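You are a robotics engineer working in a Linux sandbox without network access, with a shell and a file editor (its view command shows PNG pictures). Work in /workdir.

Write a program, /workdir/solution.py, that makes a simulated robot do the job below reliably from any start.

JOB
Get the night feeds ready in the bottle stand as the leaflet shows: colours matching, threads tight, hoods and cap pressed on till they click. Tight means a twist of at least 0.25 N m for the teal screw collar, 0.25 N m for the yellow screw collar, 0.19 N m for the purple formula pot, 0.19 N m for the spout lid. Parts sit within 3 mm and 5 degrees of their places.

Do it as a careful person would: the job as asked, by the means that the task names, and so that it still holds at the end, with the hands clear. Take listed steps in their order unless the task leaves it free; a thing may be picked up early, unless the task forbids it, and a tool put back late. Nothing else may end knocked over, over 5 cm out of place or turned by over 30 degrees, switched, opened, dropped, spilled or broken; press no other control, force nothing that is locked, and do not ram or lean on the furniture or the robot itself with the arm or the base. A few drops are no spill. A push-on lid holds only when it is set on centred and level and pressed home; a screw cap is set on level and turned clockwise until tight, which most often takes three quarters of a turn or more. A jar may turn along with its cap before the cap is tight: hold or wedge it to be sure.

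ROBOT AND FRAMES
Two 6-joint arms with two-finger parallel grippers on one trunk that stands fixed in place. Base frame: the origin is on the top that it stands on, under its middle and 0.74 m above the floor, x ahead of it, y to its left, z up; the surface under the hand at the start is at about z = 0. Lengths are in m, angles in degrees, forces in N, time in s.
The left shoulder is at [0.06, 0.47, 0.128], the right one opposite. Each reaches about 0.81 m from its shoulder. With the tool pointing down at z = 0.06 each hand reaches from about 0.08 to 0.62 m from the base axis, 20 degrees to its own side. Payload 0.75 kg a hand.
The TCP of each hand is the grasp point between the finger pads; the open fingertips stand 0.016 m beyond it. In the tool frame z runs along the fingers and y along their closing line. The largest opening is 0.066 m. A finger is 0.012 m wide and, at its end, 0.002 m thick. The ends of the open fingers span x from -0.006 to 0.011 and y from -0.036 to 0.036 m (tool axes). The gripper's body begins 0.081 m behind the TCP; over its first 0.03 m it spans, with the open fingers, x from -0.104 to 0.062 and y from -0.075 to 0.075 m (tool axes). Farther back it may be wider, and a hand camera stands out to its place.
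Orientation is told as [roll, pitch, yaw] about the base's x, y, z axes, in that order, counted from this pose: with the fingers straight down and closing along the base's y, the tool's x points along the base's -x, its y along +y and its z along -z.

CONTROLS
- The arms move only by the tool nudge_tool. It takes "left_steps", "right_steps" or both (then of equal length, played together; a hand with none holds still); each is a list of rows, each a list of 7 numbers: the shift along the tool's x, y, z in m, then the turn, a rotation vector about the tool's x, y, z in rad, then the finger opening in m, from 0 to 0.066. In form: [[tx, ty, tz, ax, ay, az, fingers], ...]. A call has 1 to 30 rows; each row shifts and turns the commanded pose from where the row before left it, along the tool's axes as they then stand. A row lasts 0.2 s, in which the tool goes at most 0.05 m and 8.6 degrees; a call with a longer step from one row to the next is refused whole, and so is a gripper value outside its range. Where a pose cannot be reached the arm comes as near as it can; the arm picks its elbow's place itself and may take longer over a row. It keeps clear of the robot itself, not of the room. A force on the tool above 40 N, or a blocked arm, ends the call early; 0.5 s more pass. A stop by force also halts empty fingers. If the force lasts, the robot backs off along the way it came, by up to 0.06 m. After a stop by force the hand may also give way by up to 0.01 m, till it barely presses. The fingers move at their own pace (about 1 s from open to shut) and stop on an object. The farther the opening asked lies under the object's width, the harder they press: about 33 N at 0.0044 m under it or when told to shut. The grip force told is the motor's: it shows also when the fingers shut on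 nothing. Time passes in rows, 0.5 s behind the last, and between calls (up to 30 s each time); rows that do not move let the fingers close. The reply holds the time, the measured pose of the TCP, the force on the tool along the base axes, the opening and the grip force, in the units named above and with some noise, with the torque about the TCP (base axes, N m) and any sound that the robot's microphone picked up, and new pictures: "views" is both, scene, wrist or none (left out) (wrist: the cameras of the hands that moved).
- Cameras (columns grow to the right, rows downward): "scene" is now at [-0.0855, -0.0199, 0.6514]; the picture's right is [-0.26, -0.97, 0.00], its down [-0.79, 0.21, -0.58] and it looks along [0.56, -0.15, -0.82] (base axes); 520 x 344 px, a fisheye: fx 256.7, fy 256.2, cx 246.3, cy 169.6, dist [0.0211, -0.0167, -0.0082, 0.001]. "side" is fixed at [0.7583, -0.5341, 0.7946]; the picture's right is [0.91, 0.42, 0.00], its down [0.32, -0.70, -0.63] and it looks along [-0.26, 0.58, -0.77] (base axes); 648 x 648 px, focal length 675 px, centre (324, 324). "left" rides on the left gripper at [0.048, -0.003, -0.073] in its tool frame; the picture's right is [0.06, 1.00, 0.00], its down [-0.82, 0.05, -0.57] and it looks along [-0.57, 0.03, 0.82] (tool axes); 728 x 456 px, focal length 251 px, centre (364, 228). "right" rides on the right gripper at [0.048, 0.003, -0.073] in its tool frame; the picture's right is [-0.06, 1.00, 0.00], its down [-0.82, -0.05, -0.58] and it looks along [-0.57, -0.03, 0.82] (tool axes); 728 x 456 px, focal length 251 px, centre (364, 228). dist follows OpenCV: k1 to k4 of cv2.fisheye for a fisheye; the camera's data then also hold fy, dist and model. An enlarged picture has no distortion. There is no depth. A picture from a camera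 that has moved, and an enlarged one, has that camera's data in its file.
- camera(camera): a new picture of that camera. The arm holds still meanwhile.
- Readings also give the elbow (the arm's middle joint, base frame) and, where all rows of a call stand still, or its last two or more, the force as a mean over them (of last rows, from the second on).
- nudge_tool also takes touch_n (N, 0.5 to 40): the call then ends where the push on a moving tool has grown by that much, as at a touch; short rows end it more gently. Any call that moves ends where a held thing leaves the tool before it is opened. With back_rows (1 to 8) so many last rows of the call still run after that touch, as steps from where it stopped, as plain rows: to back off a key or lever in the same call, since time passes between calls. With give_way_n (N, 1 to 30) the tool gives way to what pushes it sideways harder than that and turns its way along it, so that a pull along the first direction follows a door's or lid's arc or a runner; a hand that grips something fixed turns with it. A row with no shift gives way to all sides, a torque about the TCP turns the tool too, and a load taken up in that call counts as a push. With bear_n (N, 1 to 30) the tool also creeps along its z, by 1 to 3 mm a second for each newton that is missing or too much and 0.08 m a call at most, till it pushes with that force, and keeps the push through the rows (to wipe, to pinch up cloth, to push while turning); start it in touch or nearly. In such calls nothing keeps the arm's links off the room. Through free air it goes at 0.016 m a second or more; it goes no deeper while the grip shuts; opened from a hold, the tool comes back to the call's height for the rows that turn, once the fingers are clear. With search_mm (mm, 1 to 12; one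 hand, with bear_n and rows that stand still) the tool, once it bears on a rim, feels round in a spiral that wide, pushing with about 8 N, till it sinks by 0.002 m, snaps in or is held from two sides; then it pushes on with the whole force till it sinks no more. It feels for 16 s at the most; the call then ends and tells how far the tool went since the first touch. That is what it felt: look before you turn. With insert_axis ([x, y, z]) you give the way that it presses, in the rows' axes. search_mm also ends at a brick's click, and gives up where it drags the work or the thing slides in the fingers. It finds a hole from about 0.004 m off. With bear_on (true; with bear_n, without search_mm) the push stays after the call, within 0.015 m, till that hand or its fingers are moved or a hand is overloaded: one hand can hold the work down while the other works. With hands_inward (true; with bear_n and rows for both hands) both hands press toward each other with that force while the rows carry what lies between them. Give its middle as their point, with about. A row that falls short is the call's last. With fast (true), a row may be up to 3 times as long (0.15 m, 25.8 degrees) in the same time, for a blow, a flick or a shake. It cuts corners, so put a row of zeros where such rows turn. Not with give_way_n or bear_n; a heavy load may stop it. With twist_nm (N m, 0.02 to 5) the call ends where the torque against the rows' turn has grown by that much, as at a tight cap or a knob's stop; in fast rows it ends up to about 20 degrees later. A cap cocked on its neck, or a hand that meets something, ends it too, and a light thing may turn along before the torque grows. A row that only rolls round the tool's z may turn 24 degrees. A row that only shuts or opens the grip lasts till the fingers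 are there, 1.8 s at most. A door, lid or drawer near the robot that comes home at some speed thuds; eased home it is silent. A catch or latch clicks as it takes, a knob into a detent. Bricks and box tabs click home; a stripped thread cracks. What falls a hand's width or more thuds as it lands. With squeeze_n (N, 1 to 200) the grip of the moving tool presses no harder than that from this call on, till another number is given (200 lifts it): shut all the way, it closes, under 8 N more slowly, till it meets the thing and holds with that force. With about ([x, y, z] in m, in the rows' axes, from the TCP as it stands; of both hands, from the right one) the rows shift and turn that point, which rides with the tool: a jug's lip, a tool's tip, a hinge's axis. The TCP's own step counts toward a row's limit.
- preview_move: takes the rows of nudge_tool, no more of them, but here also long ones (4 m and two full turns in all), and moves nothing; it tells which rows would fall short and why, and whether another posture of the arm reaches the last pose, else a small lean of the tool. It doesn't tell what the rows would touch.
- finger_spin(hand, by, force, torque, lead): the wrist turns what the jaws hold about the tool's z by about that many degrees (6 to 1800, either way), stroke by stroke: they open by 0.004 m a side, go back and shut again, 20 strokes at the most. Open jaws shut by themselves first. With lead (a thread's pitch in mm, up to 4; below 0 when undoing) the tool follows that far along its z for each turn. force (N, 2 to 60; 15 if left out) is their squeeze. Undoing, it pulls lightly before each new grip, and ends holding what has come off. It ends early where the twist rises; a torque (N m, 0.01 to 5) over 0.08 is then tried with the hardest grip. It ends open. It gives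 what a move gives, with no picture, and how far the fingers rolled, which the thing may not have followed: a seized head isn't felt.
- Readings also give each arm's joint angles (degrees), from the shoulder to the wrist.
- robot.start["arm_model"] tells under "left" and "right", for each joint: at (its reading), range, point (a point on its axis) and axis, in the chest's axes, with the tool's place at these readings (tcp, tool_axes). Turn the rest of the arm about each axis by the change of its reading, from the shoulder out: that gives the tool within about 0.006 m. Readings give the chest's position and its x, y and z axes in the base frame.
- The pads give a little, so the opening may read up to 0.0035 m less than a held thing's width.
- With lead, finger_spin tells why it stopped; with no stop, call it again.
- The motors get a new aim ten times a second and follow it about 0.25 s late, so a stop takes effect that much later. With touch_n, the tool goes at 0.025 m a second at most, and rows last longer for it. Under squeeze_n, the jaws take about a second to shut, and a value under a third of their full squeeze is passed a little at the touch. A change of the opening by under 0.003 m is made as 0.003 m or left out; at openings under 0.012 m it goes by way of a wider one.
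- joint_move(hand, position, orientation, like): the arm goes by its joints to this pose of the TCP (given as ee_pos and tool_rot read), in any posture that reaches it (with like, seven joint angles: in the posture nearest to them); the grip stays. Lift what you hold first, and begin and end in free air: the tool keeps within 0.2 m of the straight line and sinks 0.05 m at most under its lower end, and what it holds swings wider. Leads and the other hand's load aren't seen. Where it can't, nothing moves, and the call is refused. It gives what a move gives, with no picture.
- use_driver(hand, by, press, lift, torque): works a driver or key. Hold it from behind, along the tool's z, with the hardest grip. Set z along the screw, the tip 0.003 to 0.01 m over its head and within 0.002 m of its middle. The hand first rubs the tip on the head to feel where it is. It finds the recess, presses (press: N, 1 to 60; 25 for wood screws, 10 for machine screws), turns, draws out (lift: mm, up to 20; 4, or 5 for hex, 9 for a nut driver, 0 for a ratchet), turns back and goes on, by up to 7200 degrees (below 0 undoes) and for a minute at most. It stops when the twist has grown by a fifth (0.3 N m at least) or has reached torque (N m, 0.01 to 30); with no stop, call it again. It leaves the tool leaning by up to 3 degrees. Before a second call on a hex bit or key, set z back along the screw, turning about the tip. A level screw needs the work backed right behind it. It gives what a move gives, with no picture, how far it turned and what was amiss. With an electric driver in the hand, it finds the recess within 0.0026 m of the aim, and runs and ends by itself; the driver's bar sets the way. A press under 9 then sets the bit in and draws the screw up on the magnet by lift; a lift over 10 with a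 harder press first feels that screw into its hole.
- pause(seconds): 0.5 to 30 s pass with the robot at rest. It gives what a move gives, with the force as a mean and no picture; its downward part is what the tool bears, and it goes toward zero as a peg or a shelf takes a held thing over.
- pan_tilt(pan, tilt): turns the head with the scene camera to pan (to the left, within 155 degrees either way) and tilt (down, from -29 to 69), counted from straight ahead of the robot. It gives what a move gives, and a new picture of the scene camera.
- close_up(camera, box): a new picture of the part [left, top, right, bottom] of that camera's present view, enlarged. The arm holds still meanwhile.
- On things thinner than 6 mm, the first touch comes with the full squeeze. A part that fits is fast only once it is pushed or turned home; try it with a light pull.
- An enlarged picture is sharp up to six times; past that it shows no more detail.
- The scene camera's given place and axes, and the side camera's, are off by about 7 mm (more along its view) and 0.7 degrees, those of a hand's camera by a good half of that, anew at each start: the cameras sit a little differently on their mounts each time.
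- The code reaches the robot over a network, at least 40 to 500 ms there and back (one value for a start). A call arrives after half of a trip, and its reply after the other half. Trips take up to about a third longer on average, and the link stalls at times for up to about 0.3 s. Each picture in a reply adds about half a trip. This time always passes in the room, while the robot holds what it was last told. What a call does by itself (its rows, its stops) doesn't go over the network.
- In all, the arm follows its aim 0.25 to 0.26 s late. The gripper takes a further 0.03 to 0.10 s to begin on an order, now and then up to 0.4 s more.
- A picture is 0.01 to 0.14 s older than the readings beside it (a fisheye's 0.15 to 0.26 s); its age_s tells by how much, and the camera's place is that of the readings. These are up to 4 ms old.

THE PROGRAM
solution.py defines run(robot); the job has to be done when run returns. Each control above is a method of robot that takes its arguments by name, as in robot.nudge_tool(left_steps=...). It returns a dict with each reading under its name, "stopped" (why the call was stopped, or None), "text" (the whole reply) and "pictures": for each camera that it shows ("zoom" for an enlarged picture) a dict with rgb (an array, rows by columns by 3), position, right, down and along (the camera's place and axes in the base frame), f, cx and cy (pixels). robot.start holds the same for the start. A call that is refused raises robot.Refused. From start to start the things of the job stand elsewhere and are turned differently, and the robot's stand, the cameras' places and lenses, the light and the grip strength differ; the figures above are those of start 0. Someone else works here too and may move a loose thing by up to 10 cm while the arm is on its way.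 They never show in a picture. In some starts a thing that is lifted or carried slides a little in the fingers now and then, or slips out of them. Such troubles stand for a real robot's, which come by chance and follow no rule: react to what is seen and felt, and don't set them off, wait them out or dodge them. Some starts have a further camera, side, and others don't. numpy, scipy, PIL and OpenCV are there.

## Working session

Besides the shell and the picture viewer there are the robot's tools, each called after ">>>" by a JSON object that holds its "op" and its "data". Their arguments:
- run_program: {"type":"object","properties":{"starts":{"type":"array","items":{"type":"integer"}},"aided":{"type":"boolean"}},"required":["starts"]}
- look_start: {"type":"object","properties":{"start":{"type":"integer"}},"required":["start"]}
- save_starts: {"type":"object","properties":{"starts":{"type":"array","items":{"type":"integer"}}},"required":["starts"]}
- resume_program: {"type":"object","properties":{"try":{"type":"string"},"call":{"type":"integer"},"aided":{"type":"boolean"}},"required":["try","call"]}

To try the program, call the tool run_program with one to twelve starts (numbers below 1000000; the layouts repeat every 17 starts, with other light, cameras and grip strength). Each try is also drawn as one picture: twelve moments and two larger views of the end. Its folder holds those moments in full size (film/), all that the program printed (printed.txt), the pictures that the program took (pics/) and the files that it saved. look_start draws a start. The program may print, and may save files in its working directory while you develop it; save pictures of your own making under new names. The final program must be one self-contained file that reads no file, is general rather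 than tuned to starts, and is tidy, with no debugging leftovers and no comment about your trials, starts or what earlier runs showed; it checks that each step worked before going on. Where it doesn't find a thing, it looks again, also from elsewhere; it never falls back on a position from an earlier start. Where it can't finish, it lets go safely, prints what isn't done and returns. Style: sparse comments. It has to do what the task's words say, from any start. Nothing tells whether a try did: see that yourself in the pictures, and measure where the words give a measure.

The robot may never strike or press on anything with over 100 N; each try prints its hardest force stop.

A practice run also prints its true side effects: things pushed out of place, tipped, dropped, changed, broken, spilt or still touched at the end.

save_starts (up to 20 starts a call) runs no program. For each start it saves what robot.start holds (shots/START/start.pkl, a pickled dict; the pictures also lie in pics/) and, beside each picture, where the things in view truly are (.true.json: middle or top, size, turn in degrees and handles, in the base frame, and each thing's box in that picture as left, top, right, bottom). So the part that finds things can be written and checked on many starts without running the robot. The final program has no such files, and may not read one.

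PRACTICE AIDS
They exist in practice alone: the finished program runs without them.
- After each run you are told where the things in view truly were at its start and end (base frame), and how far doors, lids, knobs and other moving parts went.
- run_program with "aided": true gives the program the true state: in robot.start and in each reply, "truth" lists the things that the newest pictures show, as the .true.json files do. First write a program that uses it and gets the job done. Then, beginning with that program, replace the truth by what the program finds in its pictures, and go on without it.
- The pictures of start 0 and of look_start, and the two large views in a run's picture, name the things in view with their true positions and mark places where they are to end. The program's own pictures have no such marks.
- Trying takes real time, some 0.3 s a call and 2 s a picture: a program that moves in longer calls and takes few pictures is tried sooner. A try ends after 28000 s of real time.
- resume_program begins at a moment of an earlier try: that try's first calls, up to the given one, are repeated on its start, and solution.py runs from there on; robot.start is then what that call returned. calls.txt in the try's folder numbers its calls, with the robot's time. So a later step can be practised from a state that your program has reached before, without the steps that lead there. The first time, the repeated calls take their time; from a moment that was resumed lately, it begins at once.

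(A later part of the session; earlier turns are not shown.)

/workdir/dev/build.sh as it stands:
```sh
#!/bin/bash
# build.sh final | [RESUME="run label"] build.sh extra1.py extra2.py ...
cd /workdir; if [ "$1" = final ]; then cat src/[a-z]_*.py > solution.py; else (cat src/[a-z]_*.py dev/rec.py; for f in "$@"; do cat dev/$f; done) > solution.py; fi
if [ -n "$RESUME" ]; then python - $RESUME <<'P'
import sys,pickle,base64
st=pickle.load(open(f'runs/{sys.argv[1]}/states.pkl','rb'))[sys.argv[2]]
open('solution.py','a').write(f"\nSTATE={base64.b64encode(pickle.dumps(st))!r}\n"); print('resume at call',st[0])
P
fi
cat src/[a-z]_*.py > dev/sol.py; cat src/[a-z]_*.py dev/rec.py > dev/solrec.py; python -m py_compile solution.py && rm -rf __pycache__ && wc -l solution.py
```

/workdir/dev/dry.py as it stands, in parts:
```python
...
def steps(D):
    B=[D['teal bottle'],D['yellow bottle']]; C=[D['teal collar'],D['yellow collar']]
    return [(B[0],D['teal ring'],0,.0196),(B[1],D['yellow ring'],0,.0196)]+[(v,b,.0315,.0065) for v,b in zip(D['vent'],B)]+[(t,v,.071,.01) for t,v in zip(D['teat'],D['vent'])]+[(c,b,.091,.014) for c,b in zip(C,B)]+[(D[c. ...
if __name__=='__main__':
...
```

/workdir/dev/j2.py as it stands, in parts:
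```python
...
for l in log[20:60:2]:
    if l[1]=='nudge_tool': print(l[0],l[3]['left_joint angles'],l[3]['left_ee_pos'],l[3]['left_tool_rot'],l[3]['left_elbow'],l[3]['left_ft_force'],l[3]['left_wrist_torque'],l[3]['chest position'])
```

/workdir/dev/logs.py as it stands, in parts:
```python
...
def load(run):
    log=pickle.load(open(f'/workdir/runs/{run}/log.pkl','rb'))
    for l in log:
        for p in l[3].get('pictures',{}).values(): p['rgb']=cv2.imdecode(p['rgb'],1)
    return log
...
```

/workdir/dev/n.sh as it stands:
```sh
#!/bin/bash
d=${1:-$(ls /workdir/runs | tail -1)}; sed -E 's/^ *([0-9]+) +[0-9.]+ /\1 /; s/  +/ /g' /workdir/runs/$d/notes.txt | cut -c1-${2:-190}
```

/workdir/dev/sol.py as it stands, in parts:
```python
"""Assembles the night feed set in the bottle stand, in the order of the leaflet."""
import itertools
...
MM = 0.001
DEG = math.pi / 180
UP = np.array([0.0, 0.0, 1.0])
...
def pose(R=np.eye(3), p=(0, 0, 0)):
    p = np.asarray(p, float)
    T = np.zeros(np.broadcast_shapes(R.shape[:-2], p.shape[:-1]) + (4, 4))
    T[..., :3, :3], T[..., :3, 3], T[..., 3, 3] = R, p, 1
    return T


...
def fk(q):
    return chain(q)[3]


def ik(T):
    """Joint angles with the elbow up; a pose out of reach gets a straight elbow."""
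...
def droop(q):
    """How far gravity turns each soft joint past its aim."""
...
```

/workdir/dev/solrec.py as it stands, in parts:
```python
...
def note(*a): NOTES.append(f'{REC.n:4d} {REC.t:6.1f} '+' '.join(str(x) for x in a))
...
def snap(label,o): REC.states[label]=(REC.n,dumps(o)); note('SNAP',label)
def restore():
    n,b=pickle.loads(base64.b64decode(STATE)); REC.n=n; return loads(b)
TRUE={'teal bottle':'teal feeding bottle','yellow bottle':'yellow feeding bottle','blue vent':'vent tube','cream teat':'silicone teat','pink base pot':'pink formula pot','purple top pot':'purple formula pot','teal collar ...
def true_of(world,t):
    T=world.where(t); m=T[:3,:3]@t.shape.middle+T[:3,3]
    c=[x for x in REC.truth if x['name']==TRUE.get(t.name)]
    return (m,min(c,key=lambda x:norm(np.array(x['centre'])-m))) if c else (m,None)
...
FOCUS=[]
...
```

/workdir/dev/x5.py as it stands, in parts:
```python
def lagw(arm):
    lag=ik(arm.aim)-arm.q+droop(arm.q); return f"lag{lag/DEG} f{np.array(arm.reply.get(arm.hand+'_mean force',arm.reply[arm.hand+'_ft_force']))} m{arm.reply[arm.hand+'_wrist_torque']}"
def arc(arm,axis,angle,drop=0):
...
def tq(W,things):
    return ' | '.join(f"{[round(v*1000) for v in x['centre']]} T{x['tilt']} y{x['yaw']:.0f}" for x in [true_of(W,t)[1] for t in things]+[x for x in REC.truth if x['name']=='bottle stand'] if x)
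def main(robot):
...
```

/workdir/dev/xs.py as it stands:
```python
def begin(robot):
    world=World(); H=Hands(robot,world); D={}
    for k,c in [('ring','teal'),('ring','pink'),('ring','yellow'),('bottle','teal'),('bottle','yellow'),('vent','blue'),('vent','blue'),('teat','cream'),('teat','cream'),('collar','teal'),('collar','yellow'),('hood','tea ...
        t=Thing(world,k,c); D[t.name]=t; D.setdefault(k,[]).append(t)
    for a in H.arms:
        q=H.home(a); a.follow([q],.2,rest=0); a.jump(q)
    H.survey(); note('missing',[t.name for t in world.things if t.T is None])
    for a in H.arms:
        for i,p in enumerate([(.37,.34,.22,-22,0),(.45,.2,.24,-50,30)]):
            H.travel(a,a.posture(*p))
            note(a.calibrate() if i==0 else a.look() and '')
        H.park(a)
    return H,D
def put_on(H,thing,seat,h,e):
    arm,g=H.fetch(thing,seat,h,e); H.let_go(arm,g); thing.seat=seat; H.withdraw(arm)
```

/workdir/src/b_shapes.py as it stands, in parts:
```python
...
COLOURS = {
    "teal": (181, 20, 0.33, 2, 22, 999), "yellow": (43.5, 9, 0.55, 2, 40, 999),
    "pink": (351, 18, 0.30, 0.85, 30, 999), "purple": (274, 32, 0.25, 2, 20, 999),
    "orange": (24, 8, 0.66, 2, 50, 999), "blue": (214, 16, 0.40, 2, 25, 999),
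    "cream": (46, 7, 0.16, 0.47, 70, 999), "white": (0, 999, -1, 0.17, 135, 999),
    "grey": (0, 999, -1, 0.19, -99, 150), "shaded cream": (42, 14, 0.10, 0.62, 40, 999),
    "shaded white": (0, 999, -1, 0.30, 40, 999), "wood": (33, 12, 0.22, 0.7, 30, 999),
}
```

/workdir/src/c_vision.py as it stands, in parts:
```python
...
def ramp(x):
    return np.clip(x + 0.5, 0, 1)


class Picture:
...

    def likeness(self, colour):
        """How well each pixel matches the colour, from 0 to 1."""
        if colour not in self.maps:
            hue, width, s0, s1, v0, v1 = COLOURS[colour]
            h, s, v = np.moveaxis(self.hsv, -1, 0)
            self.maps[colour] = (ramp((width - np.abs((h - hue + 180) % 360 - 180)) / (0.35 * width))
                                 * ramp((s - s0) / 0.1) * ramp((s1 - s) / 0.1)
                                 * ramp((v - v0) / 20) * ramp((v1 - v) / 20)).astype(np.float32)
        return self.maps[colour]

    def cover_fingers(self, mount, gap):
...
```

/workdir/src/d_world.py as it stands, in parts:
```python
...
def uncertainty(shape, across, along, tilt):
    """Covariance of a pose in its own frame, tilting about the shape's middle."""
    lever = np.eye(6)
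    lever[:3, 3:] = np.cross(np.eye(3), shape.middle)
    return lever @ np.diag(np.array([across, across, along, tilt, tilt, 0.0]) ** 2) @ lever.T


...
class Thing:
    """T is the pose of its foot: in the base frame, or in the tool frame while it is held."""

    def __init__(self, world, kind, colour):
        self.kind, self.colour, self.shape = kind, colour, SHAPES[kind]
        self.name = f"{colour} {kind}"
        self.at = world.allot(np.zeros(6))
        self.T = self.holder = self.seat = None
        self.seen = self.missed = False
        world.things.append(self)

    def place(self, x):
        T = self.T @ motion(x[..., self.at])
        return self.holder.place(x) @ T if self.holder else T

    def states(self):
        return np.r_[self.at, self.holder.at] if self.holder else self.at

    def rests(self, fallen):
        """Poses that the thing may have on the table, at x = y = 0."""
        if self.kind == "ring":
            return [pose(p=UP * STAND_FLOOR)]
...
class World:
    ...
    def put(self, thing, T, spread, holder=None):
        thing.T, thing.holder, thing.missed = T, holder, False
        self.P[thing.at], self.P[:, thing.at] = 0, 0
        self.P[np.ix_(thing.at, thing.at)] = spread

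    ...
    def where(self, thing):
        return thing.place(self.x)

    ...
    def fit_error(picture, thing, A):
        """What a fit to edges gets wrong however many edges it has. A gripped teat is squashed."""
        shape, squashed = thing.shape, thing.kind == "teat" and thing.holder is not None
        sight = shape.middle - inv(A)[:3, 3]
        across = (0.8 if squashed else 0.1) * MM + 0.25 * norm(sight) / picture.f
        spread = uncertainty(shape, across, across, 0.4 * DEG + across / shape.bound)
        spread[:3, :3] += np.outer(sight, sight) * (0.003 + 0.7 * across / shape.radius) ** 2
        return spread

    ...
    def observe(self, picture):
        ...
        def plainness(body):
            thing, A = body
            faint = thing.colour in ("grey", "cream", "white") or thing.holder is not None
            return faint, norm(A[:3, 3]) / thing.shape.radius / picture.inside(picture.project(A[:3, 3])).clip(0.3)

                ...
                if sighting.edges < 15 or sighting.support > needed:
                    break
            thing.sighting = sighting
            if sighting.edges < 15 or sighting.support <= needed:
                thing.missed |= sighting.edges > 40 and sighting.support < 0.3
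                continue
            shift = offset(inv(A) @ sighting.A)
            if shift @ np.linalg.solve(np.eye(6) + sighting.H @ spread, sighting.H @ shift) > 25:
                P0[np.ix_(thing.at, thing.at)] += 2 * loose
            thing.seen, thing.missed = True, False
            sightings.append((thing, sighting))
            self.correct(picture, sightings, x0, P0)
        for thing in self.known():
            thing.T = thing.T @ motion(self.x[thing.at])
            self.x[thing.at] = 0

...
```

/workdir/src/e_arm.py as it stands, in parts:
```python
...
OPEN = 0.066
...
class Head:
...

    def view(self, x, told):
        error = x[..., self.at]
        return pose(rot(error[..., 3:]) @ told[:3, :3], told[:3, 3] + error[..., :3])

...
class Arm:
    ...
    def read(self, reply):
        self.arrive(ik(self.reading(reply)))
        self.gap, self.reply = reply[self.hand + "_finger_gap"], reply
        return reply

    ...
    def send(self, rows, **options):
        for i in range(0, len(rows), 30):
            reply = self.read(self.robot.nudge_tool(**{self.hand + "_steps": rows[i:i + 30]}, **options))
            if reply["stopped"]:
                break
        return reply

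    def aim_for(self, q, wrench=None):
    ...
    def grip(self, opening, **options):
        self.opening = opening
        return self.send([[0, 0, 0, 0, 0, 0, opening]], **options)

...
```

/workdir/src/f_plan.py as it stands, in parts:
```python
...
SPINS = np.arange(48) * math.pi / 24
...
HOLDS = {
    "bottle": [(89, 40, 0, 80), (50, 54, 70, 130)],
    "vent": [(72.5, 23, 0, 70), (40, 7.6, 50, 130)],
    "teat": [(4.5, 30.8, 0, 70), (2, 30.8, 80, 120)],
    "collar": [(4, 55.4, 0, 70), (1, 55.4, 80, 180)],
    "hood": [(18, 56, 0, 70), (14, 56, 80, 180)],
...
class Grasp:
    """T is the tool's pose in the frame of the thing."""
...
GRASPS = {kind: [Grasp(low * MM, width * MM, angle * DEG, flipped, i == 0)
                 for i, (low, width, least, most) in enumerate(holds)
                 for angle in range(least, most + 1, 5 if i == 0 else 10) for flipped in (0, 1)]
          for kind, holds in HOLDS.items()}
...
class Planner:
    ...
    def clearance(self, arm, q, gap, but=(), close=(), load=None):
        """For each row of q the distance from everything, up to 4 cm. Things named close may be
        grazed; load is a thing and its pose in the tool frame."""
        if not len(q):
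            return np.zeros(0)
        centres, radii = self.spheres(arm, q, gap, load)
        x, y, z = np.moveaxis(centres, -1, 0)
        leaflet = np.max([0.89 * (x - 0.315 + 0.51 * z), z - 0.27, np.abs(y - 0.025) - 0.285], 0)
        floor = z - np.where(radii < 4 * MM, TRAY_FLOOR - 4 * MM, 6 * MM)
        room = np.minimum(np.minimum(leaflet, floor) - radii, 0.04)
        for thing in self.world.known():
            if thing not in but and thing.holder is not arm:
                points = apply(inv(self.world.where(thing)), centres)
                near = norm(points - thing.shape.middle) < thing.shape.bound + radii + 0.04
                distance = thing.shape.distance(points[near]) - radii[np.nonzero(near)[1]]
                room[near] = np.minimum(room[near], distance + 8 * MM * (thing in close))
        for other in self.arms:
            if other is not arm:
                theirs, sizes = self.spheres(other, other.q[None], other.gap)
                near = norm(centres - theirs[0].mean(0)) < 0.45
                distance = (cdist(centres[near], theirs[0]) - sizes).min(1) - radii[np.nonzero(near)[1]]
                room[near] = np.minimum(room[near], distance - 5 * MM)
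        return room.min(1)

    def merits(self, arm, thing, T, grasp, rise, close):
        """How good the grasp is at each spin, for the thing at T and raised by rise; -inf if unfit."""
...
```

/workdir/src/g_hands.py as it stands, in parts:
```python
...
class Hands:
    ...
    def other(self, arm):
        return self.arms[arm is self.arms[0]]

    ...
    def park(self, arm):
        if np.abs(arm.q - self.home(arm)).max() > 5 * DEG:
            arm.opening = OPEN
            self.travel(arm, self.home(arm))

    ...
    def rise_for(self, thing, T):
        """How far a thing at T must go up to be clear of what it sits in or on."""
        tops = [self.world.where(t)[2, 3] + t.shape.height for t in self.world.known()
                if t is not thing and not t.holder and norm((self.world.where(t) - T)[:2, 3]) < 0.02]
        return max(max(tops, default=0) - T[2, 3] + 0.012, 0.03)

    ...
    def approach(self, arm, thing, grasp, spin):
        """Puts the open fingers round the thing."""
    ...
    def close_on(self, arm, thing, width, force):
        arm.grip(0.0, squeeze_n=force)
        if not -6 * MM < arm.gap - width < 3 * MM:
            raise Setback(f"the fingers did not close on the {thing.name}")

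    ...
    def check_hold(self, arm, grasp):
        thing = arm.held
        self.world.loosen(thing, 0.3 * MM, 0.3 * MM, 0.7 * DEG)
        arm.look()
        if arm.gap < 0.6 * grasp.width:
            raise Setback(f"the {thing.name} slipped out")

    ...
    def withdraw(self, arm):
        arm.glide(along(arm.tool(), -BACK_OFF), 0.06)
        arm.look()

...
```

```bash
cd /workdir && dev/n.sh 016_start15 200 | grep -v glide
```

```text
214 grip 0.066 {} 0.0657 0.0
216 look collar s0.83/92 t0.6 true[530, -26, 113] err[-9.3 -5.8 0.7] T0 y44 | bottle s0.64/61 t0.6 true[530, -26, 62] err[-8.9 -6.1 1.3] T0 y75 
217 [('l', 0, -5), ('l', 0, -5), ('l', 5, -5), ('l', 10, -5), ('l', 15, -5), ('l', 20, -5), ('l', 25, -5), ('l', 30, -5), ('l', 35, 30), ('l', 40, 45), ('l', 45, 50), ('l', 50, 50), ('l', 55, 45), ('l
217 chosen right 50.0 85.0
219 look collar s0.72/99 t0.2 true[530, -26, 113] err[-8.7 -5.6 0.8] T0 y44 | bottle s0.63/76 t0.4 true[530, -26, 62] err[-8.6 -6.3 0.9] T0 y75 
221 look collar s0.65/133 t0.5 true[530, -26, 113] err[-8.9 -5.5 1.0] T0 y44 | bottle s0.63/76 t0.8 true[530, -26, 62] err[-8.4 -6.5 0.8] T0 y75 
223 look collar s0.53/151 t3.1 true[530, -26, 113] err[-9.4 -4.4 -0.8] T0 y44 | bottle s0.53/84 t0.9 true[530, -26, 62] err[-8.4 -6.5 0.7] T0 y75 
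224 trim [-1.0 3.9 -1.5] [-3.1 -0.4 -0.1] -> [-1.3 -1.5 -2.7] [-0.9 1.0 1.0] [ 1 0 -1 -1 -1 1]
225 trim [-1.3 -1.5 -2.7] [-0.9 1.0 1.0] -> [0.7 1.4 0.5] [0.6 0.4 1.1] [ 1 0 0 -1 1 1]
226 trim [0.7 1.4 0.5] [0.6 0.4 1.1] -> [-0.0 0.8 0.7] [0.5 0.5 1.3] [ 0 0 0 1 -1 1]
226 SNAP r
227 grip 0.0 {'squeeze_n': 33} 0.0548 28.8
228 press 8 lag[-0.7 1.7 0.8 -2.1 0.2 -0.1] f[-2.2 0.9 9.8] m[0.33, 0.28, -0.07]
229 turn -27 lag[-0.1 0.7 1.3 -0.3 0.2 0.1] f[10.6 7.6 6.9] m[0.07, 0.12, 0.18] [528, -30, 114] T2 y18 | [529, -28, 63] T2 y74 | [529, 58, 18] T0 y90
230 turn -57 lag[0.6 0.6 1.0 -0.4 0.6 0.8] f[9.9 7.5 6.1] m[-0.11, -0.01, 0.04] [527, -31, 113] T3 y-12 | [528, -29, 63] T3 y72 | [529, 58, 18] T0 y90
231 turn -87 lag[0.9 2.2 0.2 1.1 0.4 0.2] f[-3.7 -8.3 8.0] m[-0.15, -0.26, 0.1] [527, -31, 113] T3 y-41 | [528, -29, 63] T3 y69 | [528, 58, 18] T0 y90
233 grip 0.066 {} 0.0657 0.0
235 look collar s0.50/129 t5.5 true[529, -26, 112] err[-8.0 -3.2 -2.4] T0 y-41 | bottle s0.54/92 t0.7 true[529, -26, 62] err[-7.6 -6.7 1.0] T0 y69 
236 trim [-1.5 5.0 -0.6] [-1.5 -0.6 -0.0] -> [1.1 0.8 2.9] [0.1 -0.1 0.6] [ 1 0 -1 -1 -1 1]
237 trim [1.1 0.8 2.9] [0.1 -0.1 0.6] -> [-1.0 0.2 -0.3] [-0.1 0.4 0.9] [ 0 0 -1 -1 -1 1]
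237 SNAP r0
238 grip 0.0 {'squeeze_n': 33} 0.0538 28.6
239 press 8 lag[-0.8 1.7 0.3 -1.8 0.6 0.0] f[1.9 3.0 9.9] m[0.11, 0.44, 0.01]
240 turn -27 lag[0.1 0.8 1.0 -0.1 0.4 -0.1] f[9.1 6.3 6.7] m[-0.11, 0.13, 0.07] [527, -31, 113] T3 y-67 | [528, -29, 63] T3 y69 | [528, 58, 18] T0 y90
241 turn -57 lag[0.6 0.7 0.9 0.2 0.5 0.4] f[3.9 0.9 3.9] m[0.16, -0.29, 0.12] [526, -32, 113] T3 y-96 | [528, -29, 63] T3 y67 | [528, 58, 18] T0 y90
242 turn -87 lag[1.4 2.0 0.5 0.9 0.5 0.6] f[-2.5 -7.6 9.2] m[-0.3, -0.12, 0.13] [529, -31, 112] T2 y-126 | [529, -29, 63] T2 y63 | [528, 58, 18] T0 y90
244 grip 0.066 {} 0.0657 0.1
246 look collar s0.46/95 t5.4 true[529, -27, 112] err[-8.0 -0.1 -4.4] T0 y-126 | bottle s0.55/93 t0.7 true[529, -27, 62] err[-7.6 -6.2 1.0] T0 y63 
247 trim [-1.6 6.5 -2.6] [0.5 0.3 0.4] -> [-1.5 0.7 3.0] [0.3 0.5 0.9] [ 1 1 0 1 -1 1]
248 trim [-1.5 0.7 3.0] [0.3 0.5 0.9] -> [-0.6 0.5 -1.5] [0.3 0.4 0.7] [ 0 0 -1 1 1 1]
248 SNAP r1
249 grip 0.0 {'squeeze_n': 33} 0.0535 28.5
250 press 8 lag[-0.9 1.0 1.4 -1.2 -0.4 -0.8] f[-13.7 -7.2 4.9] m[0.29, 0.38, 0.0]
251 turn -27 lag[0.2 0.3 1.5 -0.5 0.1 0.3] f[10.2 7.5 6.7] m[-0.04, 0.2, 0.11] [528, -30, 112] T2 y-152 | [529, -29, 63] T2 y63 | [528, 58, 18] T0 y90
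252 turn -57 lag[0.8 0.4 1.1 -0.1 0.7 0.4] f[5.8 3.1 3.4] m[0.14, -0.34, 0.15] [527, -32, 112] T3 y177 | [528, -30, 63] T3 y62 | [528, 58, 18] T0 y90
253 turn -86 lag[1.6 1.6 1.0 0.5 0.2 1.6] f[-3.6 -10.3 8.4] m[-0.24, -0.13, 0.2] [529, -31, 112] T2 y148 | [529, -29, 63] T2 y60 | [528, 58, 18] T0 y90
255 grip 0.066 {} 0.066 0.1
257 look collar UNSEEN s0.38/84 t5.4 true[529, -27, 111] err[-8.0 -0.1 -3.4] T0 y148 | bottle s0.50/82 t0.8 true[529, -27, 62] err[-7.6 -6.3 0.9] T0 y61 
258 trim [-2.5 0.7 -4.8] [0.4 0.7 0.2] -> [-0.7 -0.3 0.6] [0.5 0.3 -0.5] [ 0 1 0 1 1 -1]
258 SNAP r2
259 grip 0.0 {'squeeze_n': 33} 0.0535 29.1
260 press 8 lag[-0.7 2.2 1.1 -2.2 0.2 -0.3] f[-2.1 0.5 12.6] m[0.4, 0.26, -0.04]
261 turn -27 lag[0.3 0.3 1.9 -0.5 -0.3 0.3] f[9.3 6.7 7.1] m[-0.13, 0.14, 0.17] [528, -31, 112] T2 y121 | [529, -29, 63] T2 y59 | [528, 58, 18] T0 y90
262 turn -57 lag[0.9 0.5 1.4 -0.2 0.3 1.0] f[7.0 3.7 5.3] m[-0.04, -0.19, 0.1] [528, -32, 111] T2 y91 | [528, -30, 63] T2 y59 | [528, 58, 18] T0 y90
263 turn -87 lag[1.6 1.7 1.1 0.7 0.2 1.2] f[-4.1 -10.2 9.7] m[-0.27, -0.15, 0.15] [530, -31, 111] T3 y61 | [530, -29, 63] T3 y55 | [528, 58, 18] T0 y90
265 grip 0.066 {} 0.066 0.1
267 look collar s0.62/61 t15.1 true[529, -26, 110] err[-7.3 3.8 -9.5] T0 y61 | bottle s0.57/99 t0.7 true[529, -26, 62] err[-7.5 -7.2 1.0] T0 y55 MISSED blue vent
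268 trim [-2.5 9.0 -3.1] [-7.8 -4.0 0.2] -> [-2.1 -0.8 -1.6] [-1.8 1.1 1.8] [ 1 0 -1 -1 -1 1]
269 trim [-2.1 -0.8 -1.6] [-1.8 1.1 1.8] -> [-0.9 0.3 -4.8] [-0.9 0.9 2.1] [ 1 0 0 -1 1 1]
270 trim [-0.9 0.3 -4.8] [-0.9 0.9 2.1] -> [-0.9 0.3 2.4] [-0.3 0.3 1.9] [0 1 0 1 1 1]
271 trim [-0.9 0.3 2.4] [-0.3 0.3 1.9] -> [-0.8 0.1 -8.3] [-0.7 1.1 1.1] [ 0 0 -1 1 1 -1]
271 SNAP r3
272 grip 0.0 {'squeeze_n': 33} 0.0521 29.2
273 press 15 lag[-1.4 0.4 5.8 -1.7 -2.3 -1.0] f[-10.5 -4.3 14.1] m[0.15, 0.13, 0.01]
274 turn -27 lag[-0.1 1.5 2.2 -0.1 0.7 0.2] f[11.9 10.2 13.6] m[-0.17, 0.01, 0.18] [529, -32, 111] T2 y38 | [529, -30, 63] T2 y61 | [528, 58, 18] T0 y90
275 turn -57 lag[1.0 2.5 1.6 0.5 1.2 0.6] f[-1.2 -5.0 12.5] m[0.16, -0.11, 0.14] [526, -29, 110] T1 y7 | [527, -29, 62] T1 y59 | [528, 58, 18] T0 y90
276 turn -87 lag[2.4 2.3 2.6 1.6 0.0 1.1] f[-1.1 -9.8 16.2] m[-0.5, 0.01, 0.21] [526, -29, 110] T1 y-22 | [526, -28, 62] T1 y60 | [528, 58, 18] T0 y90
278 grip 0.066 {} 0.066 0.1
280 look collar UNSEEN s0.39/57 t15.1 true[528, -26, 110] err[-6.3 3.8 -9.5] T0 y-20 | bottle s0.49/80 t0.8 true[528, -26, 62] err[-6.5 -7.3 1.0] T0 y62 MISSED blue vent
281 trim [-4.0 -3.3 -8.2] [-1.0 1.0 -0.4] -> [0.3 -1.2 3.1] [0.5 -0.3 -1.5] [ 0 1 0 -1 1 -1]
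282 trim [0.3 -1.2 3.1] [0.5 -0.3 -1.5] -> [-1.7 -0.4 -13.6] [0.2 1.0 -0.9] [ 0 -1 0 -1 1 1]
283 trim [-1.7 -0.4 -13.6] [0.2 1.0 -0.9] -> [-0.7 1.0 11.7] [1.6 -0.9 -0.7] [ 0 0 1 1 -1 -1]
284 trim [-0.7 1.0 11.7] [1.6 -0.9 -0.7] -> [-0.5 0.9 -13.3] [0.6 0.8 -1.3] [ 0 -1 0 1 1 -1]
284 SNAP r4
285 grip 0.0 {'squeeze_n': 33} 0.0515 29.0
286 press 25 lag[-2.7 2.2 5.4 -2.5 -0.7 -0.5] f[-6.7 1.3 21.0] m[0.54, 0.07, 0.13]
287 turn -26 lag[-0.5 2.6 4.0 -0.2 1.2 0.3] f[15.5 14.5 24.2] m[-0.2, -0.06, 0.21] [528, -33, 110] T3 y-45 | [528, -30, 63] T3 y63 | [528, 58, 18] T0 y90
288 turn -58 lag[1.8 4.1 3.1 0.8 1.9 1.2] f[-2.2 -8.7 22.2] m[0.1, -0.33, 0.26] [523, -38, 111] T7 y-61 | [525, -33, 64] T7 y56 | [529, 57, 18] T0 y89
289 turn -88 lag[4.0 4.9 3.2 2.8 1.6 1.0] f[-3.8 -19.0 25.1] m[-0.07, 0.04, 0.39] [514, -36, 112] T10 y-69 | [521, -32, 65] T10 y49 | [529, 57, 18] T0 y89
291 grip 0.066 {} 0.0657 0.0
293 look collar UNSEEN s0.47/109 t15.1 true[533, -31, 111] err[-11.3 8.8 -10.5] T4 y-69 | bottle s0.47/73 t0.7 true[530, -30, 64] err[-8.5 -3.4 -1.1] T4 y49 MISSED blue vent
294 trim [-5.7 5.7 -21.5] [-2.2 1.1 -1.3] -> [0.3 0.8 3.9] [0.2 -0.5 -1.4] [ 1 1 0 -1 1 1]
295 trim [0.3 0.8 3.9] [0.2 -0.5 -1.4] -> [0.1 0.6 -0.6] [0.2 -0.2 -1.1] [ 0 -1 0 1 -1 1]
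295 SNAP r5
```

```bash
cd /workdir/dev && python v.py 016_start15 219 221 223 235 180,0,560,300
```

```text
(no output)
```

View /workdir/dev/m.png

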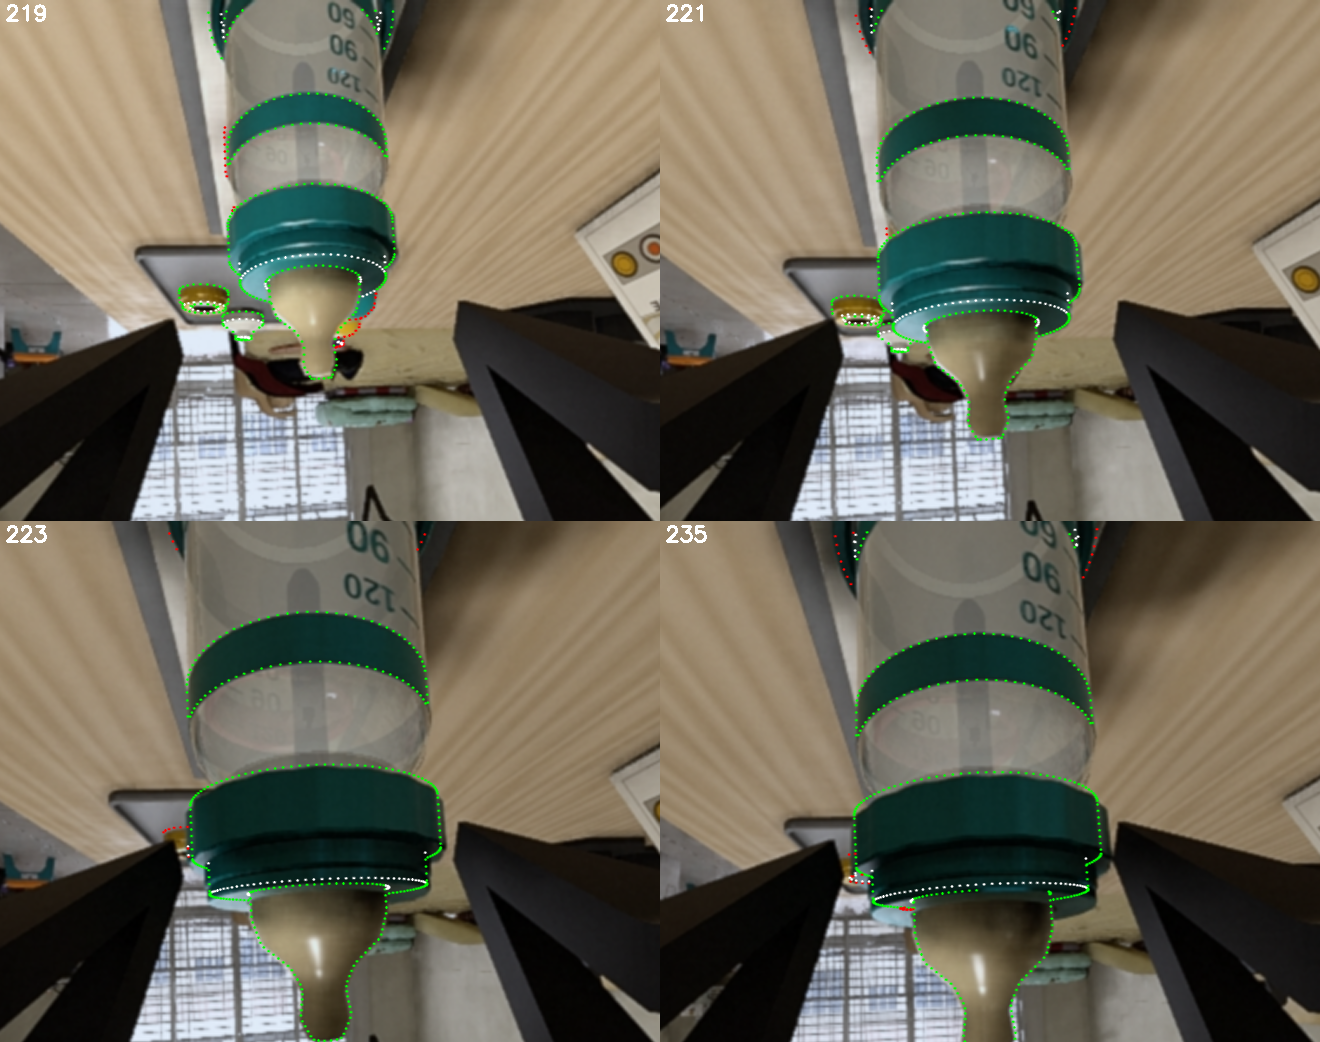

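```bash
cd /workdir && python - <<'E'
import re
p='src/d_world.py'; s=open(p).read()
s=s.replace('''    """T is the pose of its foot: in the base frame, or in the tool frame while it is held."""
''','''    """T is the pose of its foot in the frame of its holder: an arm, a thing below it, or the base."""
''')
s=s.replace('''        return np.r_[self.at, self.holder.at] if self.holder else self.at
''','''        return np.r_[self.at, self.holder.states()] if self.holder else self.at

    def root(self):
        return self.holder.root() if isinstance(self.holder, Thing) else self

    def gripped(self):
        return self.root().holder is not None
''')
s=s.replace('''thing.kind == "teat" and thing.holder is not None''','''thing.kind == "teat" and thing.gripped()''')
s=s.replace('''(0.8 if squashed else 0.1) * MM''','''(0.8 if squashed else 0.2) * MM''')
s=s.replace('''("grey", "cream", "white") or thing.holder is not None''','''("grey", "cream", "white") or thing.gripped()''')
s=s.replace('''                P0[np.ix_(thing.at, thing.at)] += 2 * loose
''','''                root = thing.root()
                if any(other.root() is root for other, _ in sightings):
                    continue
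                P0[np.ix_(root.at, root.at)] += 2 * loose
''')
open(p,'w').write(s)
p='src/e_arm.py'; s=open(p).read()
s=s.replace('''    def view(self, x, told):
        return self.place(x) @ self.mount
''','''    def states(self):
        return self.at

    def view(self, x, told):
        return self.place(x) @ self.mount
''')
open(p,'w').write(s)
p='src/f_plan.py'; s=open(p).read()
s=s.replace("if thing not in but and thing.holder is not arm:","if thing not in but and thing.root().holder is not arm:")
open(p,'w').write(s)
p='src/g_hands.py'; s=open(p).read()
s=s.replace("if t is not thing and not t.holder and norm","if t.root() is not thing.root() and not t.gripped() and norm")
open(p,'w').write(s)
p='src/c_vision.py'; s=open(p).read()
s=s.replace('''    def likeness(self, colour):
        """How well each pixel matches the colour, from 0 to 1."""
        if colour not in self.maps:
            hue, width, s0, s1, v0, v1 = COLOURS[colour]
            h, s, v = np.moveaxis(self.hsv, -1, 0)
            self.maps[colour] = (ramp((width - np.abs((h - hue + 180) % 360 - 180)) / (0.35 * width))
                                 * ramp((s - s0) / 0.1) * ramp((s1 - s) / 0.1)
                                 * ramp((v - v0) / 20) * ramp((v1 - v) / 20)).astype(np.float32)
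        return self.maps[colour]
''','''    def likeness(self, colour):
        """How well each pixel matches the colour, from 0 to 1."""
        if colour not in self.maps:
            hue, width, s0, s1, v0, v1 = COLOURS[colour]
            h, s, v = np.moveaxis(self.hsv, -1, 0)
            self.maps[colour] = (ramp((width - np.abs((h - hue + 180) % 360 - 180)) / (0.35 * width))
                                 * ramp((s - s0) / 0.1) * ramp((s1 - s) / 0.1)
                                 * ramp((v - v0) / 20) * ramp((v1 - v) / 20)).astype(np.float32)
        return self.maps[colour]
''')
open(p,'w').write(s)
p='src/b_shapes.py'; s=open(p).read()
s=s.replace('''    "shaded white": (0, 999, -1, 0.30, 40, 999), "wood": (33, 12, 0.22, 0.7, 30, 999),
''','''    "shaded white": (0, 999, -1, 0.30, 40, 999), "wood": (33, 12, 0.22, 0.7, 30, 999),
    "shaded teal": (184, 30, 0.14, 2, 2, 999), "shaded purple": (270, 45, 0.13, 2, 2, 999),
    "shaded yellow": (45, 12, 0.42, 2, 12, 999), "shaded pink": (348, 24, 0.18, 0.9, 10, 999),
    "shaded blue": (214, 22, 0.25, 2, 5, 999), "shaded orange": (22, 11, 0.5, 2, 15, 999),
''')
open(p,'w').write(s)
E
cat > dev/x6.py <<'E'
def lagw(arm):
    lag=ik(arm.aim)-arm.q+droop(arm.q); return f"lag{lag/DEG} f{np.array(arm.reply.get(arm.hand+'_mean force',arm.reply[arm.hand+'_ft_force']))} m{arm.reply[arm.hand+'_wrist_torque']}"
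def tq(W,things):
    return ' | '.join(f"{[round(v*1000) for v in x['centre']]} T{x['tilt']} y{x['yaw']:.0f}" for x in [true_of(W,t)[1] for t in things]+[x for x in REC.truth if x['name']=='bottle stand'] if x)
def fix(W,t,seat,h): W.put(t,pose(p=UP*h),uncertainty(t.shape,.1*MM,.5*MM,.1*DEG),seat); t.seat=seat
def main(robot):
    H,D,arm,g,span=restore(); W=H.world; c=D['teal collar']; b=D['teal bottle']; v,t=D['vent'][0],D['teat'][0]; FOCUS[:]=[c,b]
    fix(W,c,b,.089); fix(W,v,b,.0315); fix(W,t,v,.071)
    H.withdraw(arm); H.park(arm); arm=H.arms[0]
    HOLDS['bottle']=[(93,55.4,0,70)]; GRASPS['bottle']=[Grasp(.093,.0554,a*DEG,0,True) for a in (35,40,45)]
    Hands.stack=staticmethod(lambda thing:[thing,c,v,t])
    put_on(H,b,D['yellow ring'],0,.0196)
    for a in (0,5,10,15):
        g=Grasp(.003,.0554,a*DEG,0,True); m=H.planner.merits(arm,c,W.where(c),g,0.0,[b,v,t]); note(a,m.max())
        if m.max()>-np.inf: break
    H.approach(arm,c,g,SPINS[m.argmax()]); snap('v',(H,D,arm,g)); note(arm.q/DEG)
    def roll(deg,n,**k):
        r=arm.send([[0,0,0,0,0,deg*DEG/n,arm.opening]]*n+[[0,0,0,0,0,0,arm.opening]]*(0 if 'bear_n' in k else 2),views='wrist',**k)
        note('roll',deg,k,round(arm.q[5]/DEG,1),np.array(r['left_ft_force']),r['left_wrist_torque'],tq(W,[c,b])); return r
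    roll(-60,5); roll(20,4)
    H.close_on(arm,c,g.width,33)
    for F in (0,0,5,5,10,10,20,20):
        roll(25,8,**({'bear_n':F} if F else {}))
    snap('w',(H,D,arm,g))
E
RESUME="016_start15 r3" dev/build.sh xs.py x6.py
```

```text
resume at call 271
1518 solution.py
```

>>> {"op": "resume_program", "data": {"try": "016_start15", "call": 271, "aided": true}}

```text
start 15: the program ran to its end; ended at 551 s after 14 calls; force stops 0; side effects: feed teat is still touched; picture: runs/017_start15/film.png
truly, at the start (base frame, m): bottle stand middle [0.529, 0.058, 0.018], turned 90.0 degrees; teal feeding bottle middle [0.432, -0.312, 0.054], turned 82.0 degrees; vent tube middle [0.598, -0.254, 0.045], turned -8.0 degrees; silicone teat middle [0.52, -0.243, 0.024], turned -8.0 degrees; yellow feeding bottle middle [0.443, -0.232, 0.054], turned 122.0 degrees; vent tube middle [0.609, -0.174, 0.045], turned -8.0 degrees; silicone teat middle [0.469, -0.144, 0.024], turned -69.0 degrees; pink formula pot middle [0.548, -0.328, 0.025], turned 82.0 degrees; teal screw collar middle [0.604, 0.264, 0.014], turned 3.0 degrees; teal bottle hood middle [0.448, 0.256, 0.031], turned 3.0 degrees; yellow screw collar middle [0.6, 0.344, 0.014], turned 3.0 degrees; yellow bottle hood middle [0.444, 0.336, 0.031], turned 3.0 degrees; purple formula pot middle [0.448, 0.416, 0.029], turned 93.0 degrees; spout lid middle [0.557, 0.422, 0.023], turned 93.0 degrees; spout cap middle [0.524, 0.3, 0.012], turned 3.0 degrees; night feed leaflet middle [0.182, -0.045, 0.133], turned 96.0 degrees
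truly, at the end (base frame, m): bottle stand middle [0.528, 0.058, 0.018], turned 90.0 degrees; teal feeding bottle middle [0.528, -0.027, 0.062], turned 55.0 degrees; vent tube middle [0.598, -0.254, 0.045], turned -8.0 degrees; silicone teat middle [0.52, -0.243, 0.024], turned -8.0 degrees; yellow feeding bottle middle [0.443, -0.232, 0.054], turned 122.0 degrees; vent tube middle [0.529, -0.026, 0.084], turned -54.0 degrees; silicone teat middle [0.529, -0.026, 0.134], turned -66.0 degrees; pink formula pot middle [0.548, -0.328, 0.025], turned 82.0 degrees; teal screw collar middle [0.528, -0.027, 0.11], turned 61.0 degrees; teal bottle hood middle [0.448, 0.256, 0.031], turned 3.0 degrees; yellow screw collar middle [0.6, 0.344, 0.014], turned 3.0 degrees; yellow bottle hood middle [0.444, 0.336, 0.031], turned 3.0 degrees; purple formula pot middle [0.448, 0.416, 0.029], turned 93.0 degrees; spout lid middle [0.557, 0.422, 0.023], turned 93.0 degrees; spout cap middle [0.524, 0.3, 0.012], turned 3.0 degrees; silicone mat middle [0.529, 0.058, 0.002], turned 90.0 degrees
'yellow ring'],0,.0196)
    ~~~~~~^^^^^^^^^^^^^^^^^^^^^^^^^^^^^^
  File "solution.py", line 1492, in put_on
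    arm,g=H.fetch(thing,seat,h,e); H.let_go(arm,g); thing.seat=seat; H.withdraw(arm)
          ~~~~~~~^^^^^^^^^^^^^^^^
  File "solution.py", line 1392, in fetch
    self.pick(arm, thing, grasp, first)
    ~~~~~~~~~^^^^^^^^^^^^^^^^^^^^^^^^^^
  File "solution.py", line 1303, in pick
    self.check_hold(arm, grasp)
    ~~~~~~~~~~~~~~~^^^^^^^^^^^^
  File "solution.py", line 1310, in check_hold
    raise Setback(f"the {thing.name} slipped out")
<run_path>.Setback: the teal bottle slipped out
```

```bash
cd /workdir && dev/n.sh 017_start15 220 | grep -v "glide\|trim"
```

```text
273 look collar s0.81/97 t0.4 true[529, -26, 110] err[-7.7 -6.9 1.4] T0 y61 | bottle s0.70/98 t0.4 true[529, -26, 62] err[-7.5 -7.2 1.0] T0 y55 
274 PLAN teal bottle left 40 24
276 look bottle s0.73/76 t0.5 true[529, -26, 62] err[-7.5 -7.0 0.8] T0 y55 | ring UNSEEN s0.78/10 t0.2 [521.3 136.2 22.2] 
278 look bottle s0.75/83 t0.4 true[529, -26, 62] err[-7.5 -6.9 0.7] T0 y55 | ring UNSEEN s0.78/10 t0.2 [521.3 136.2 22.2] 
281 look bottle s0.80/92 t0.3 true[529, -26, 62] err[-7.5 -6.8 0.6] T0 y55 | ring UNSEEN s0.78/10 t0.2 [521.3 136.2 22.2] 
283 grip 0.0 {'squeeze_n': 25} 0.0548 22.4
284 TEXT stopped in row 6 (left hand): the held thing left the tool; the commanded pose is now the measured one ['stopped in row 6 (left hand): the held thing left the tool; the commanded pose is now the measured one']
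285 look bottle s0.62/86 t3.5 true[528, -27, 62] err[-10.2 -2.0 30.1] T1 y55 | ring UNSEEN s0.78/10 t0.2 [521.3 136.2 22.2] MISSED teal collar
285 Traceback (most recent call last):
 File "solution.py", line 1475, in run
 try: main(REC)
 ~~~~^^^^^
 File "solution.py", line 1504, in main
 put_on(H,b,D['yellow ring'],0,.0196)
 ~~~~~~^^^^^^^^^^^^^^^^^^^^^^^^^^^^^^
 File "solution.py", line 1492, in put_on
 arm,g=H.fetch(thing,seat,h,e); H.let_go(arm,g); thing.seat=seat; H.withdraw(arm)
 ~~~~~~~^^^^^^^^^^^^^^^^
 File "solution.py", line 1392, in fetch
 self.pick(arm, thing, grasp, first)
 ~~~~~~~~~^^^^^^^^^^^^^^^^^^^^^^^^^^
 File "solution.py", line 1303, in pick
 self.check_hold(arm, grasp)
 ~~~~~~~~~~~~~~~^^^^^^^^^^^^
 File "solution.py", line 1310, in check_hold
 raise Setback(f"the {thing.name} slipped out")
<run_path>.Setback: the teal bottle slipped out
```

```bash
cd /workdir/dev && python - <<'E'
import pickle
L=pickle.load(open('../runs/017_start15/log.pkl','rb'))
for l in L:
    if l[0] in (283,284,285): print(l[0],l[1],{k:(v if 'steps' not in k else [[round(x,4) for x in r] for r in v]) for k,v in l[2].items()}); print(l[3]['text'][:900]); print()
E
python v.py 017_start15 281 285 180,0,560,330
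```

```text
283 nudge_tool {'left_steps': [[0, 0, 0, 0, 0, 0, 0.0]], 'squeeze_n': 25}
time_s: 548.9
left_ee_pos: [0.5339, -0.0136, 0.1319]
left_tool_rot: [-9.1, -42.7, -44.6]
left_ft_force: [-11.4, 9.7, -0.2]
left_mean force: [-8.11, 6.56, 0.09]
left_wrist_torque: [-0.07, -0.14, 0.05]
left_finger_gap: 0.0548
left_gripper_force: 22.4
left_joint angles: [42.5, 42.2, 0.0, 54.3, 15.9, 42.2, -13.6]
left_elbow: [0.2411, 0.3038, 0.3101]
right_ee_pos: [0.3582, -0.5489, 0.2792]
right_tool_rot: [0.0, -9.7, -15.2]
right_ft_force: [2.8, -0.1, 0.4]
right_mean force: [2.46, -0.12, 0.47]
right_wrist_torque: [-0.05, -0.01, 0.03]
right_finger_gap: 0.066
right_gripper_force: 0.0
right_joint angles: [-14.8, -15.3, 0.0, 97.1, -0.1, 88.6, 0.4]
right_elbow: [0.0389, -0.464, 0.4333]
left joints allow a turn about the tool's z of: [160.0, -190.0]
chest position: [-0.0001, -0.0001, 0.1279]
chest axes: [[1.0, 0.0, 0.0], [0.0, 1.0, 0.0], [0.0, 0.0, 1.0]]
head pan, tilt: [0.0, 45.0]

284 nudge_tool {'left_steps': [[-0.0183, -0.0043, -0.0199, -0.0001, -0.0314, 0.0132, 0.0], [-0.0077, -0.0019, -0.0083, 0.0033, 0.0001, -0.0034, 0.0], [-0.0077, -0.002, -0.0083, 0.0034, 0.0002, 0.0031, 0.0], [-0.0027, -0.0007, -0.0029, 0.0011, 0.0001, 0.0011, 0.0], [0, 0, 0, 0, 0, 0, 0.0], [0, 0, 0, 0, 0, 0, 0.0]]}
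time_s: 551.0
left_ee_pos: [0.5331, -0.0134, 0.1641]
left_tool_rot: [-8.8, -43.2, -45.2]
left_ft_force: [8.0, -6.0, 2.7]
left_mean force: [2.44, -3.06, -3.47]
left_wrist_torque: [0.12, 0.1, 0.03]
left_finger_gap: 0.0234
left_gripper_force: 0.0
left_joint angles: [42.5, 41.1, 0.0, 50.1, 14.7, 46.9, -12.3]
left_elbow: [0.239, 0.306, 0.315]
right_ee_pos: [0.3581, -0.549, 0.2793]
right_tool_rot: [0.0, -9.7, -15.2]
right_ft_force: [0.1, -0.2, 1.2]
right_mean force: [2.64, -0.34, 0.52]
right_wrist_torque: [0.02, 0.15, 0.14]
right_finger_gap: 0.066
right_gripper_force: 0.2
right_joint angles: [-14.8, -15.4, 0.0, 97.1, -0.1, 88.6, 0.4]
right_elbow: [0.0389, -0.464, 0.4333]
left joints allow a turn about the tool's z of: [160.0, -180.0]
chest position: [-0.0001, -0.0001, 0.1279]
chest axes: [[1.0, 0.0, 0.0], [0.0, 1.0, 0.0], [0.0, 0.0, 1.0]]
head pan, tilt: [0.0, 45.0]
stopped in row 6 (left hand

285 camera {'camera': 'left'}
taken
```

View /workdir/dev/m.png

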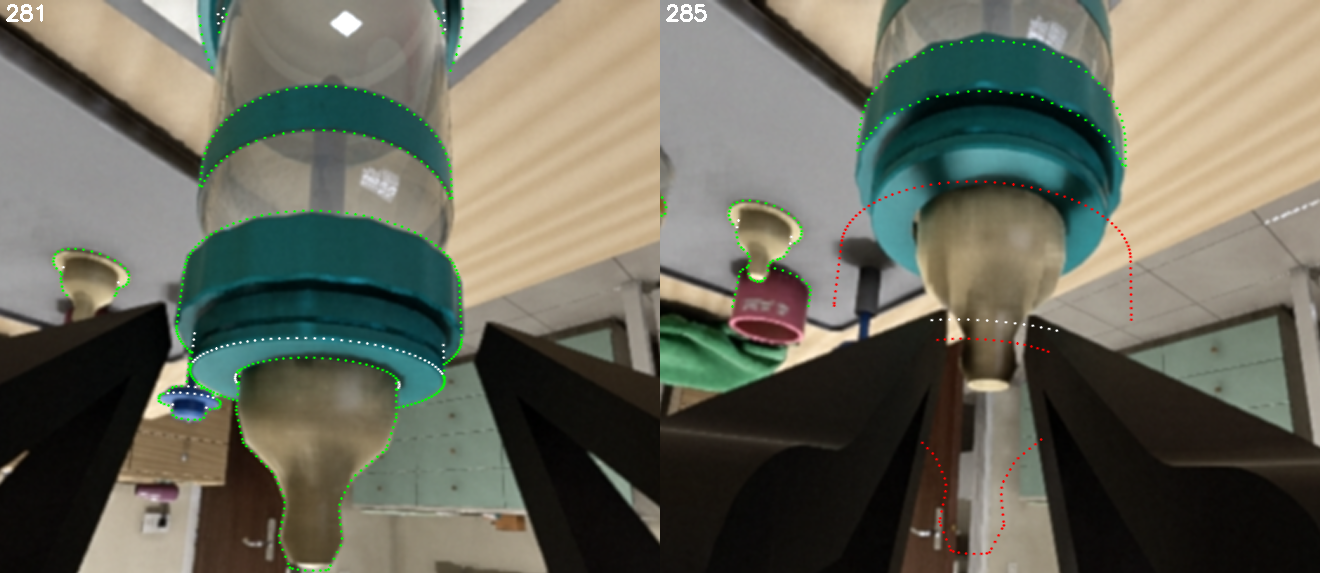

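```bash
cd /workdir && python - <<'E'
p='src/g_hands.py'; s=open(p).read()
s=s.replace("arm.grip(0.0, squeeze_n=force)","arm.grip(max(width - 9 * MM, 0), squeeze_n=force)")
s=s.replace("if arm.gap < 0.6 * grasp.width:","if arm.gap < max(grasp.width - 7 * MM, 0.5 * grasp.width):")
open(p,'w').write(s)
p='src/e_arm.py'; s=open(p).read()
s=s.replace('''            if reply["stopped"]:
                break
''','''            if reply["stopped"]:
                self.aim = fk(self.q)
                break
''')
open(p,'w').write(s)
p='dev/x6.py'; s=open(p).read()
s=s.replace("""    put_on(H,b,D['yellow ring'],0,.0196)
""","""    Tb=W.where(b)
    for k in range(3):
        try: put_on(H,b,D['yellow ring'],0,.0196); break
        except Setback as e:
            note(e); arm.grip(OPEN); arm.held=None; W.put(b,Tb,uncertainty(b.shape,2*MM,.5*MM,DEG)); H.withdraw(arm)
    else: return
""")
open(p,'w').write(s)
E
RESUME="016_start15 r3" dev/build.sh xs.py x6.py
```

```text
resume at call 271
1524 solution.py
```

>>> {"op": "resume_program", "data": {"try": "016_start15", "call": 271, "aided": true}}

```text
start 15: the program ran to its end; ended at 607 s after 42 calls; force stops 0; side effects: feed teal bottle is still touched; feed teal collar is still touched; picture: runs/018_start15/film.png
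truly, at the start (base frame, m): bottle stand middle [0.529, 0.058, 0.018], turned 90.0 degrees; teal feeding bottle middle [0.432, -0.312, 0.054], turned 82.0 degrees; vent tube middle [0.598, -0.254, 0.045], turned -8.0 degrees; silicone teat middle [0.52, -0.243, 0.024], turned -8.0 degrees; yellow feeding bottle middle [0.443, -0.232, 0.054], turned 122.0 degrees; vent tube middle [0.609, -0.174, 0.045], turned -8.0 degrees; silicone teat middle [0.469, -0.144, 0.024], turned -69.0 degrees; pink formula pot middle [0.548, -0.328, 0.025], turned 82.0 degrees; teal screw collar middle [0.604, 0.264, 0.014], turned 3.0 degrees; teal bottle hood middle [0.448, 0.256, 0.031], turned 3.0 degrees; yellow screw collar middle [0.6, 0.344, 0.014], turned 3.0 degrees; yellow bottle hood middle [0.444, 0.336, 0.031], turned 3.0 degrees; purple formula pot middle [0.448, 0.416, 0.029], turned 93.0 degrees; spout lid middle [0.557, 0.422, 0.023], turned 93.0 degrees; spout cap middle [0.524, 0.3, 0.012], turned 3.0 degrees; night feed leaflet middle [0.182, -0.045, 0.133], turned 96.0 degrees
truly, at the end (base frame, m): bottle stand middle [0.533, 0.058, 0.019], turned 88.0 degrees; teal feeding bottle middle [0.543, 0.14, 0.066], turned 14.0 degrees; vent tube middle [0.598, -0.254, 0.045], turned -8.0 degrees; silicone teat middle [0.52, -0.243, 0.024], turned -8.0 degrees; yellow feeding bottle middle [0.443, -0.232, 0.054], turned 122.0 degrees; silicone teat middle [0.557, 0.134, 0.136], turned -106.0 degrees; pink formula pot middle [0.548, -0.328, 0.025], turned 82.0 degrees; teal screw collar middle [0.552, 0.136, 0.112], turned -101.0 degrees; teal bottle hood middle [0.448, 0.256, 0.031], turned 3.0 degrees; yellow screw collar middle [0.6, 0.344, 0.014], turned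 3.0 degrees; yellow bottle hood middle [0.444, 0.336, 0.031], turned 3.0 degrees; purple formula pot middle [0.448, 0.416, 0.029], turned 93.0 degrees; spout lid middle [0.557, 0.422, 0.023], turned 93.0 degrees; spout cap middle [0.524, 0.3, 0.012], turned 3.0 degrees; silicone mat middle [0.53, 0.057, 0.002], turned 90.0 degrees; bottle drying tray middle [0.522, 0.34, 0.006], turned 93.0 degrees
```

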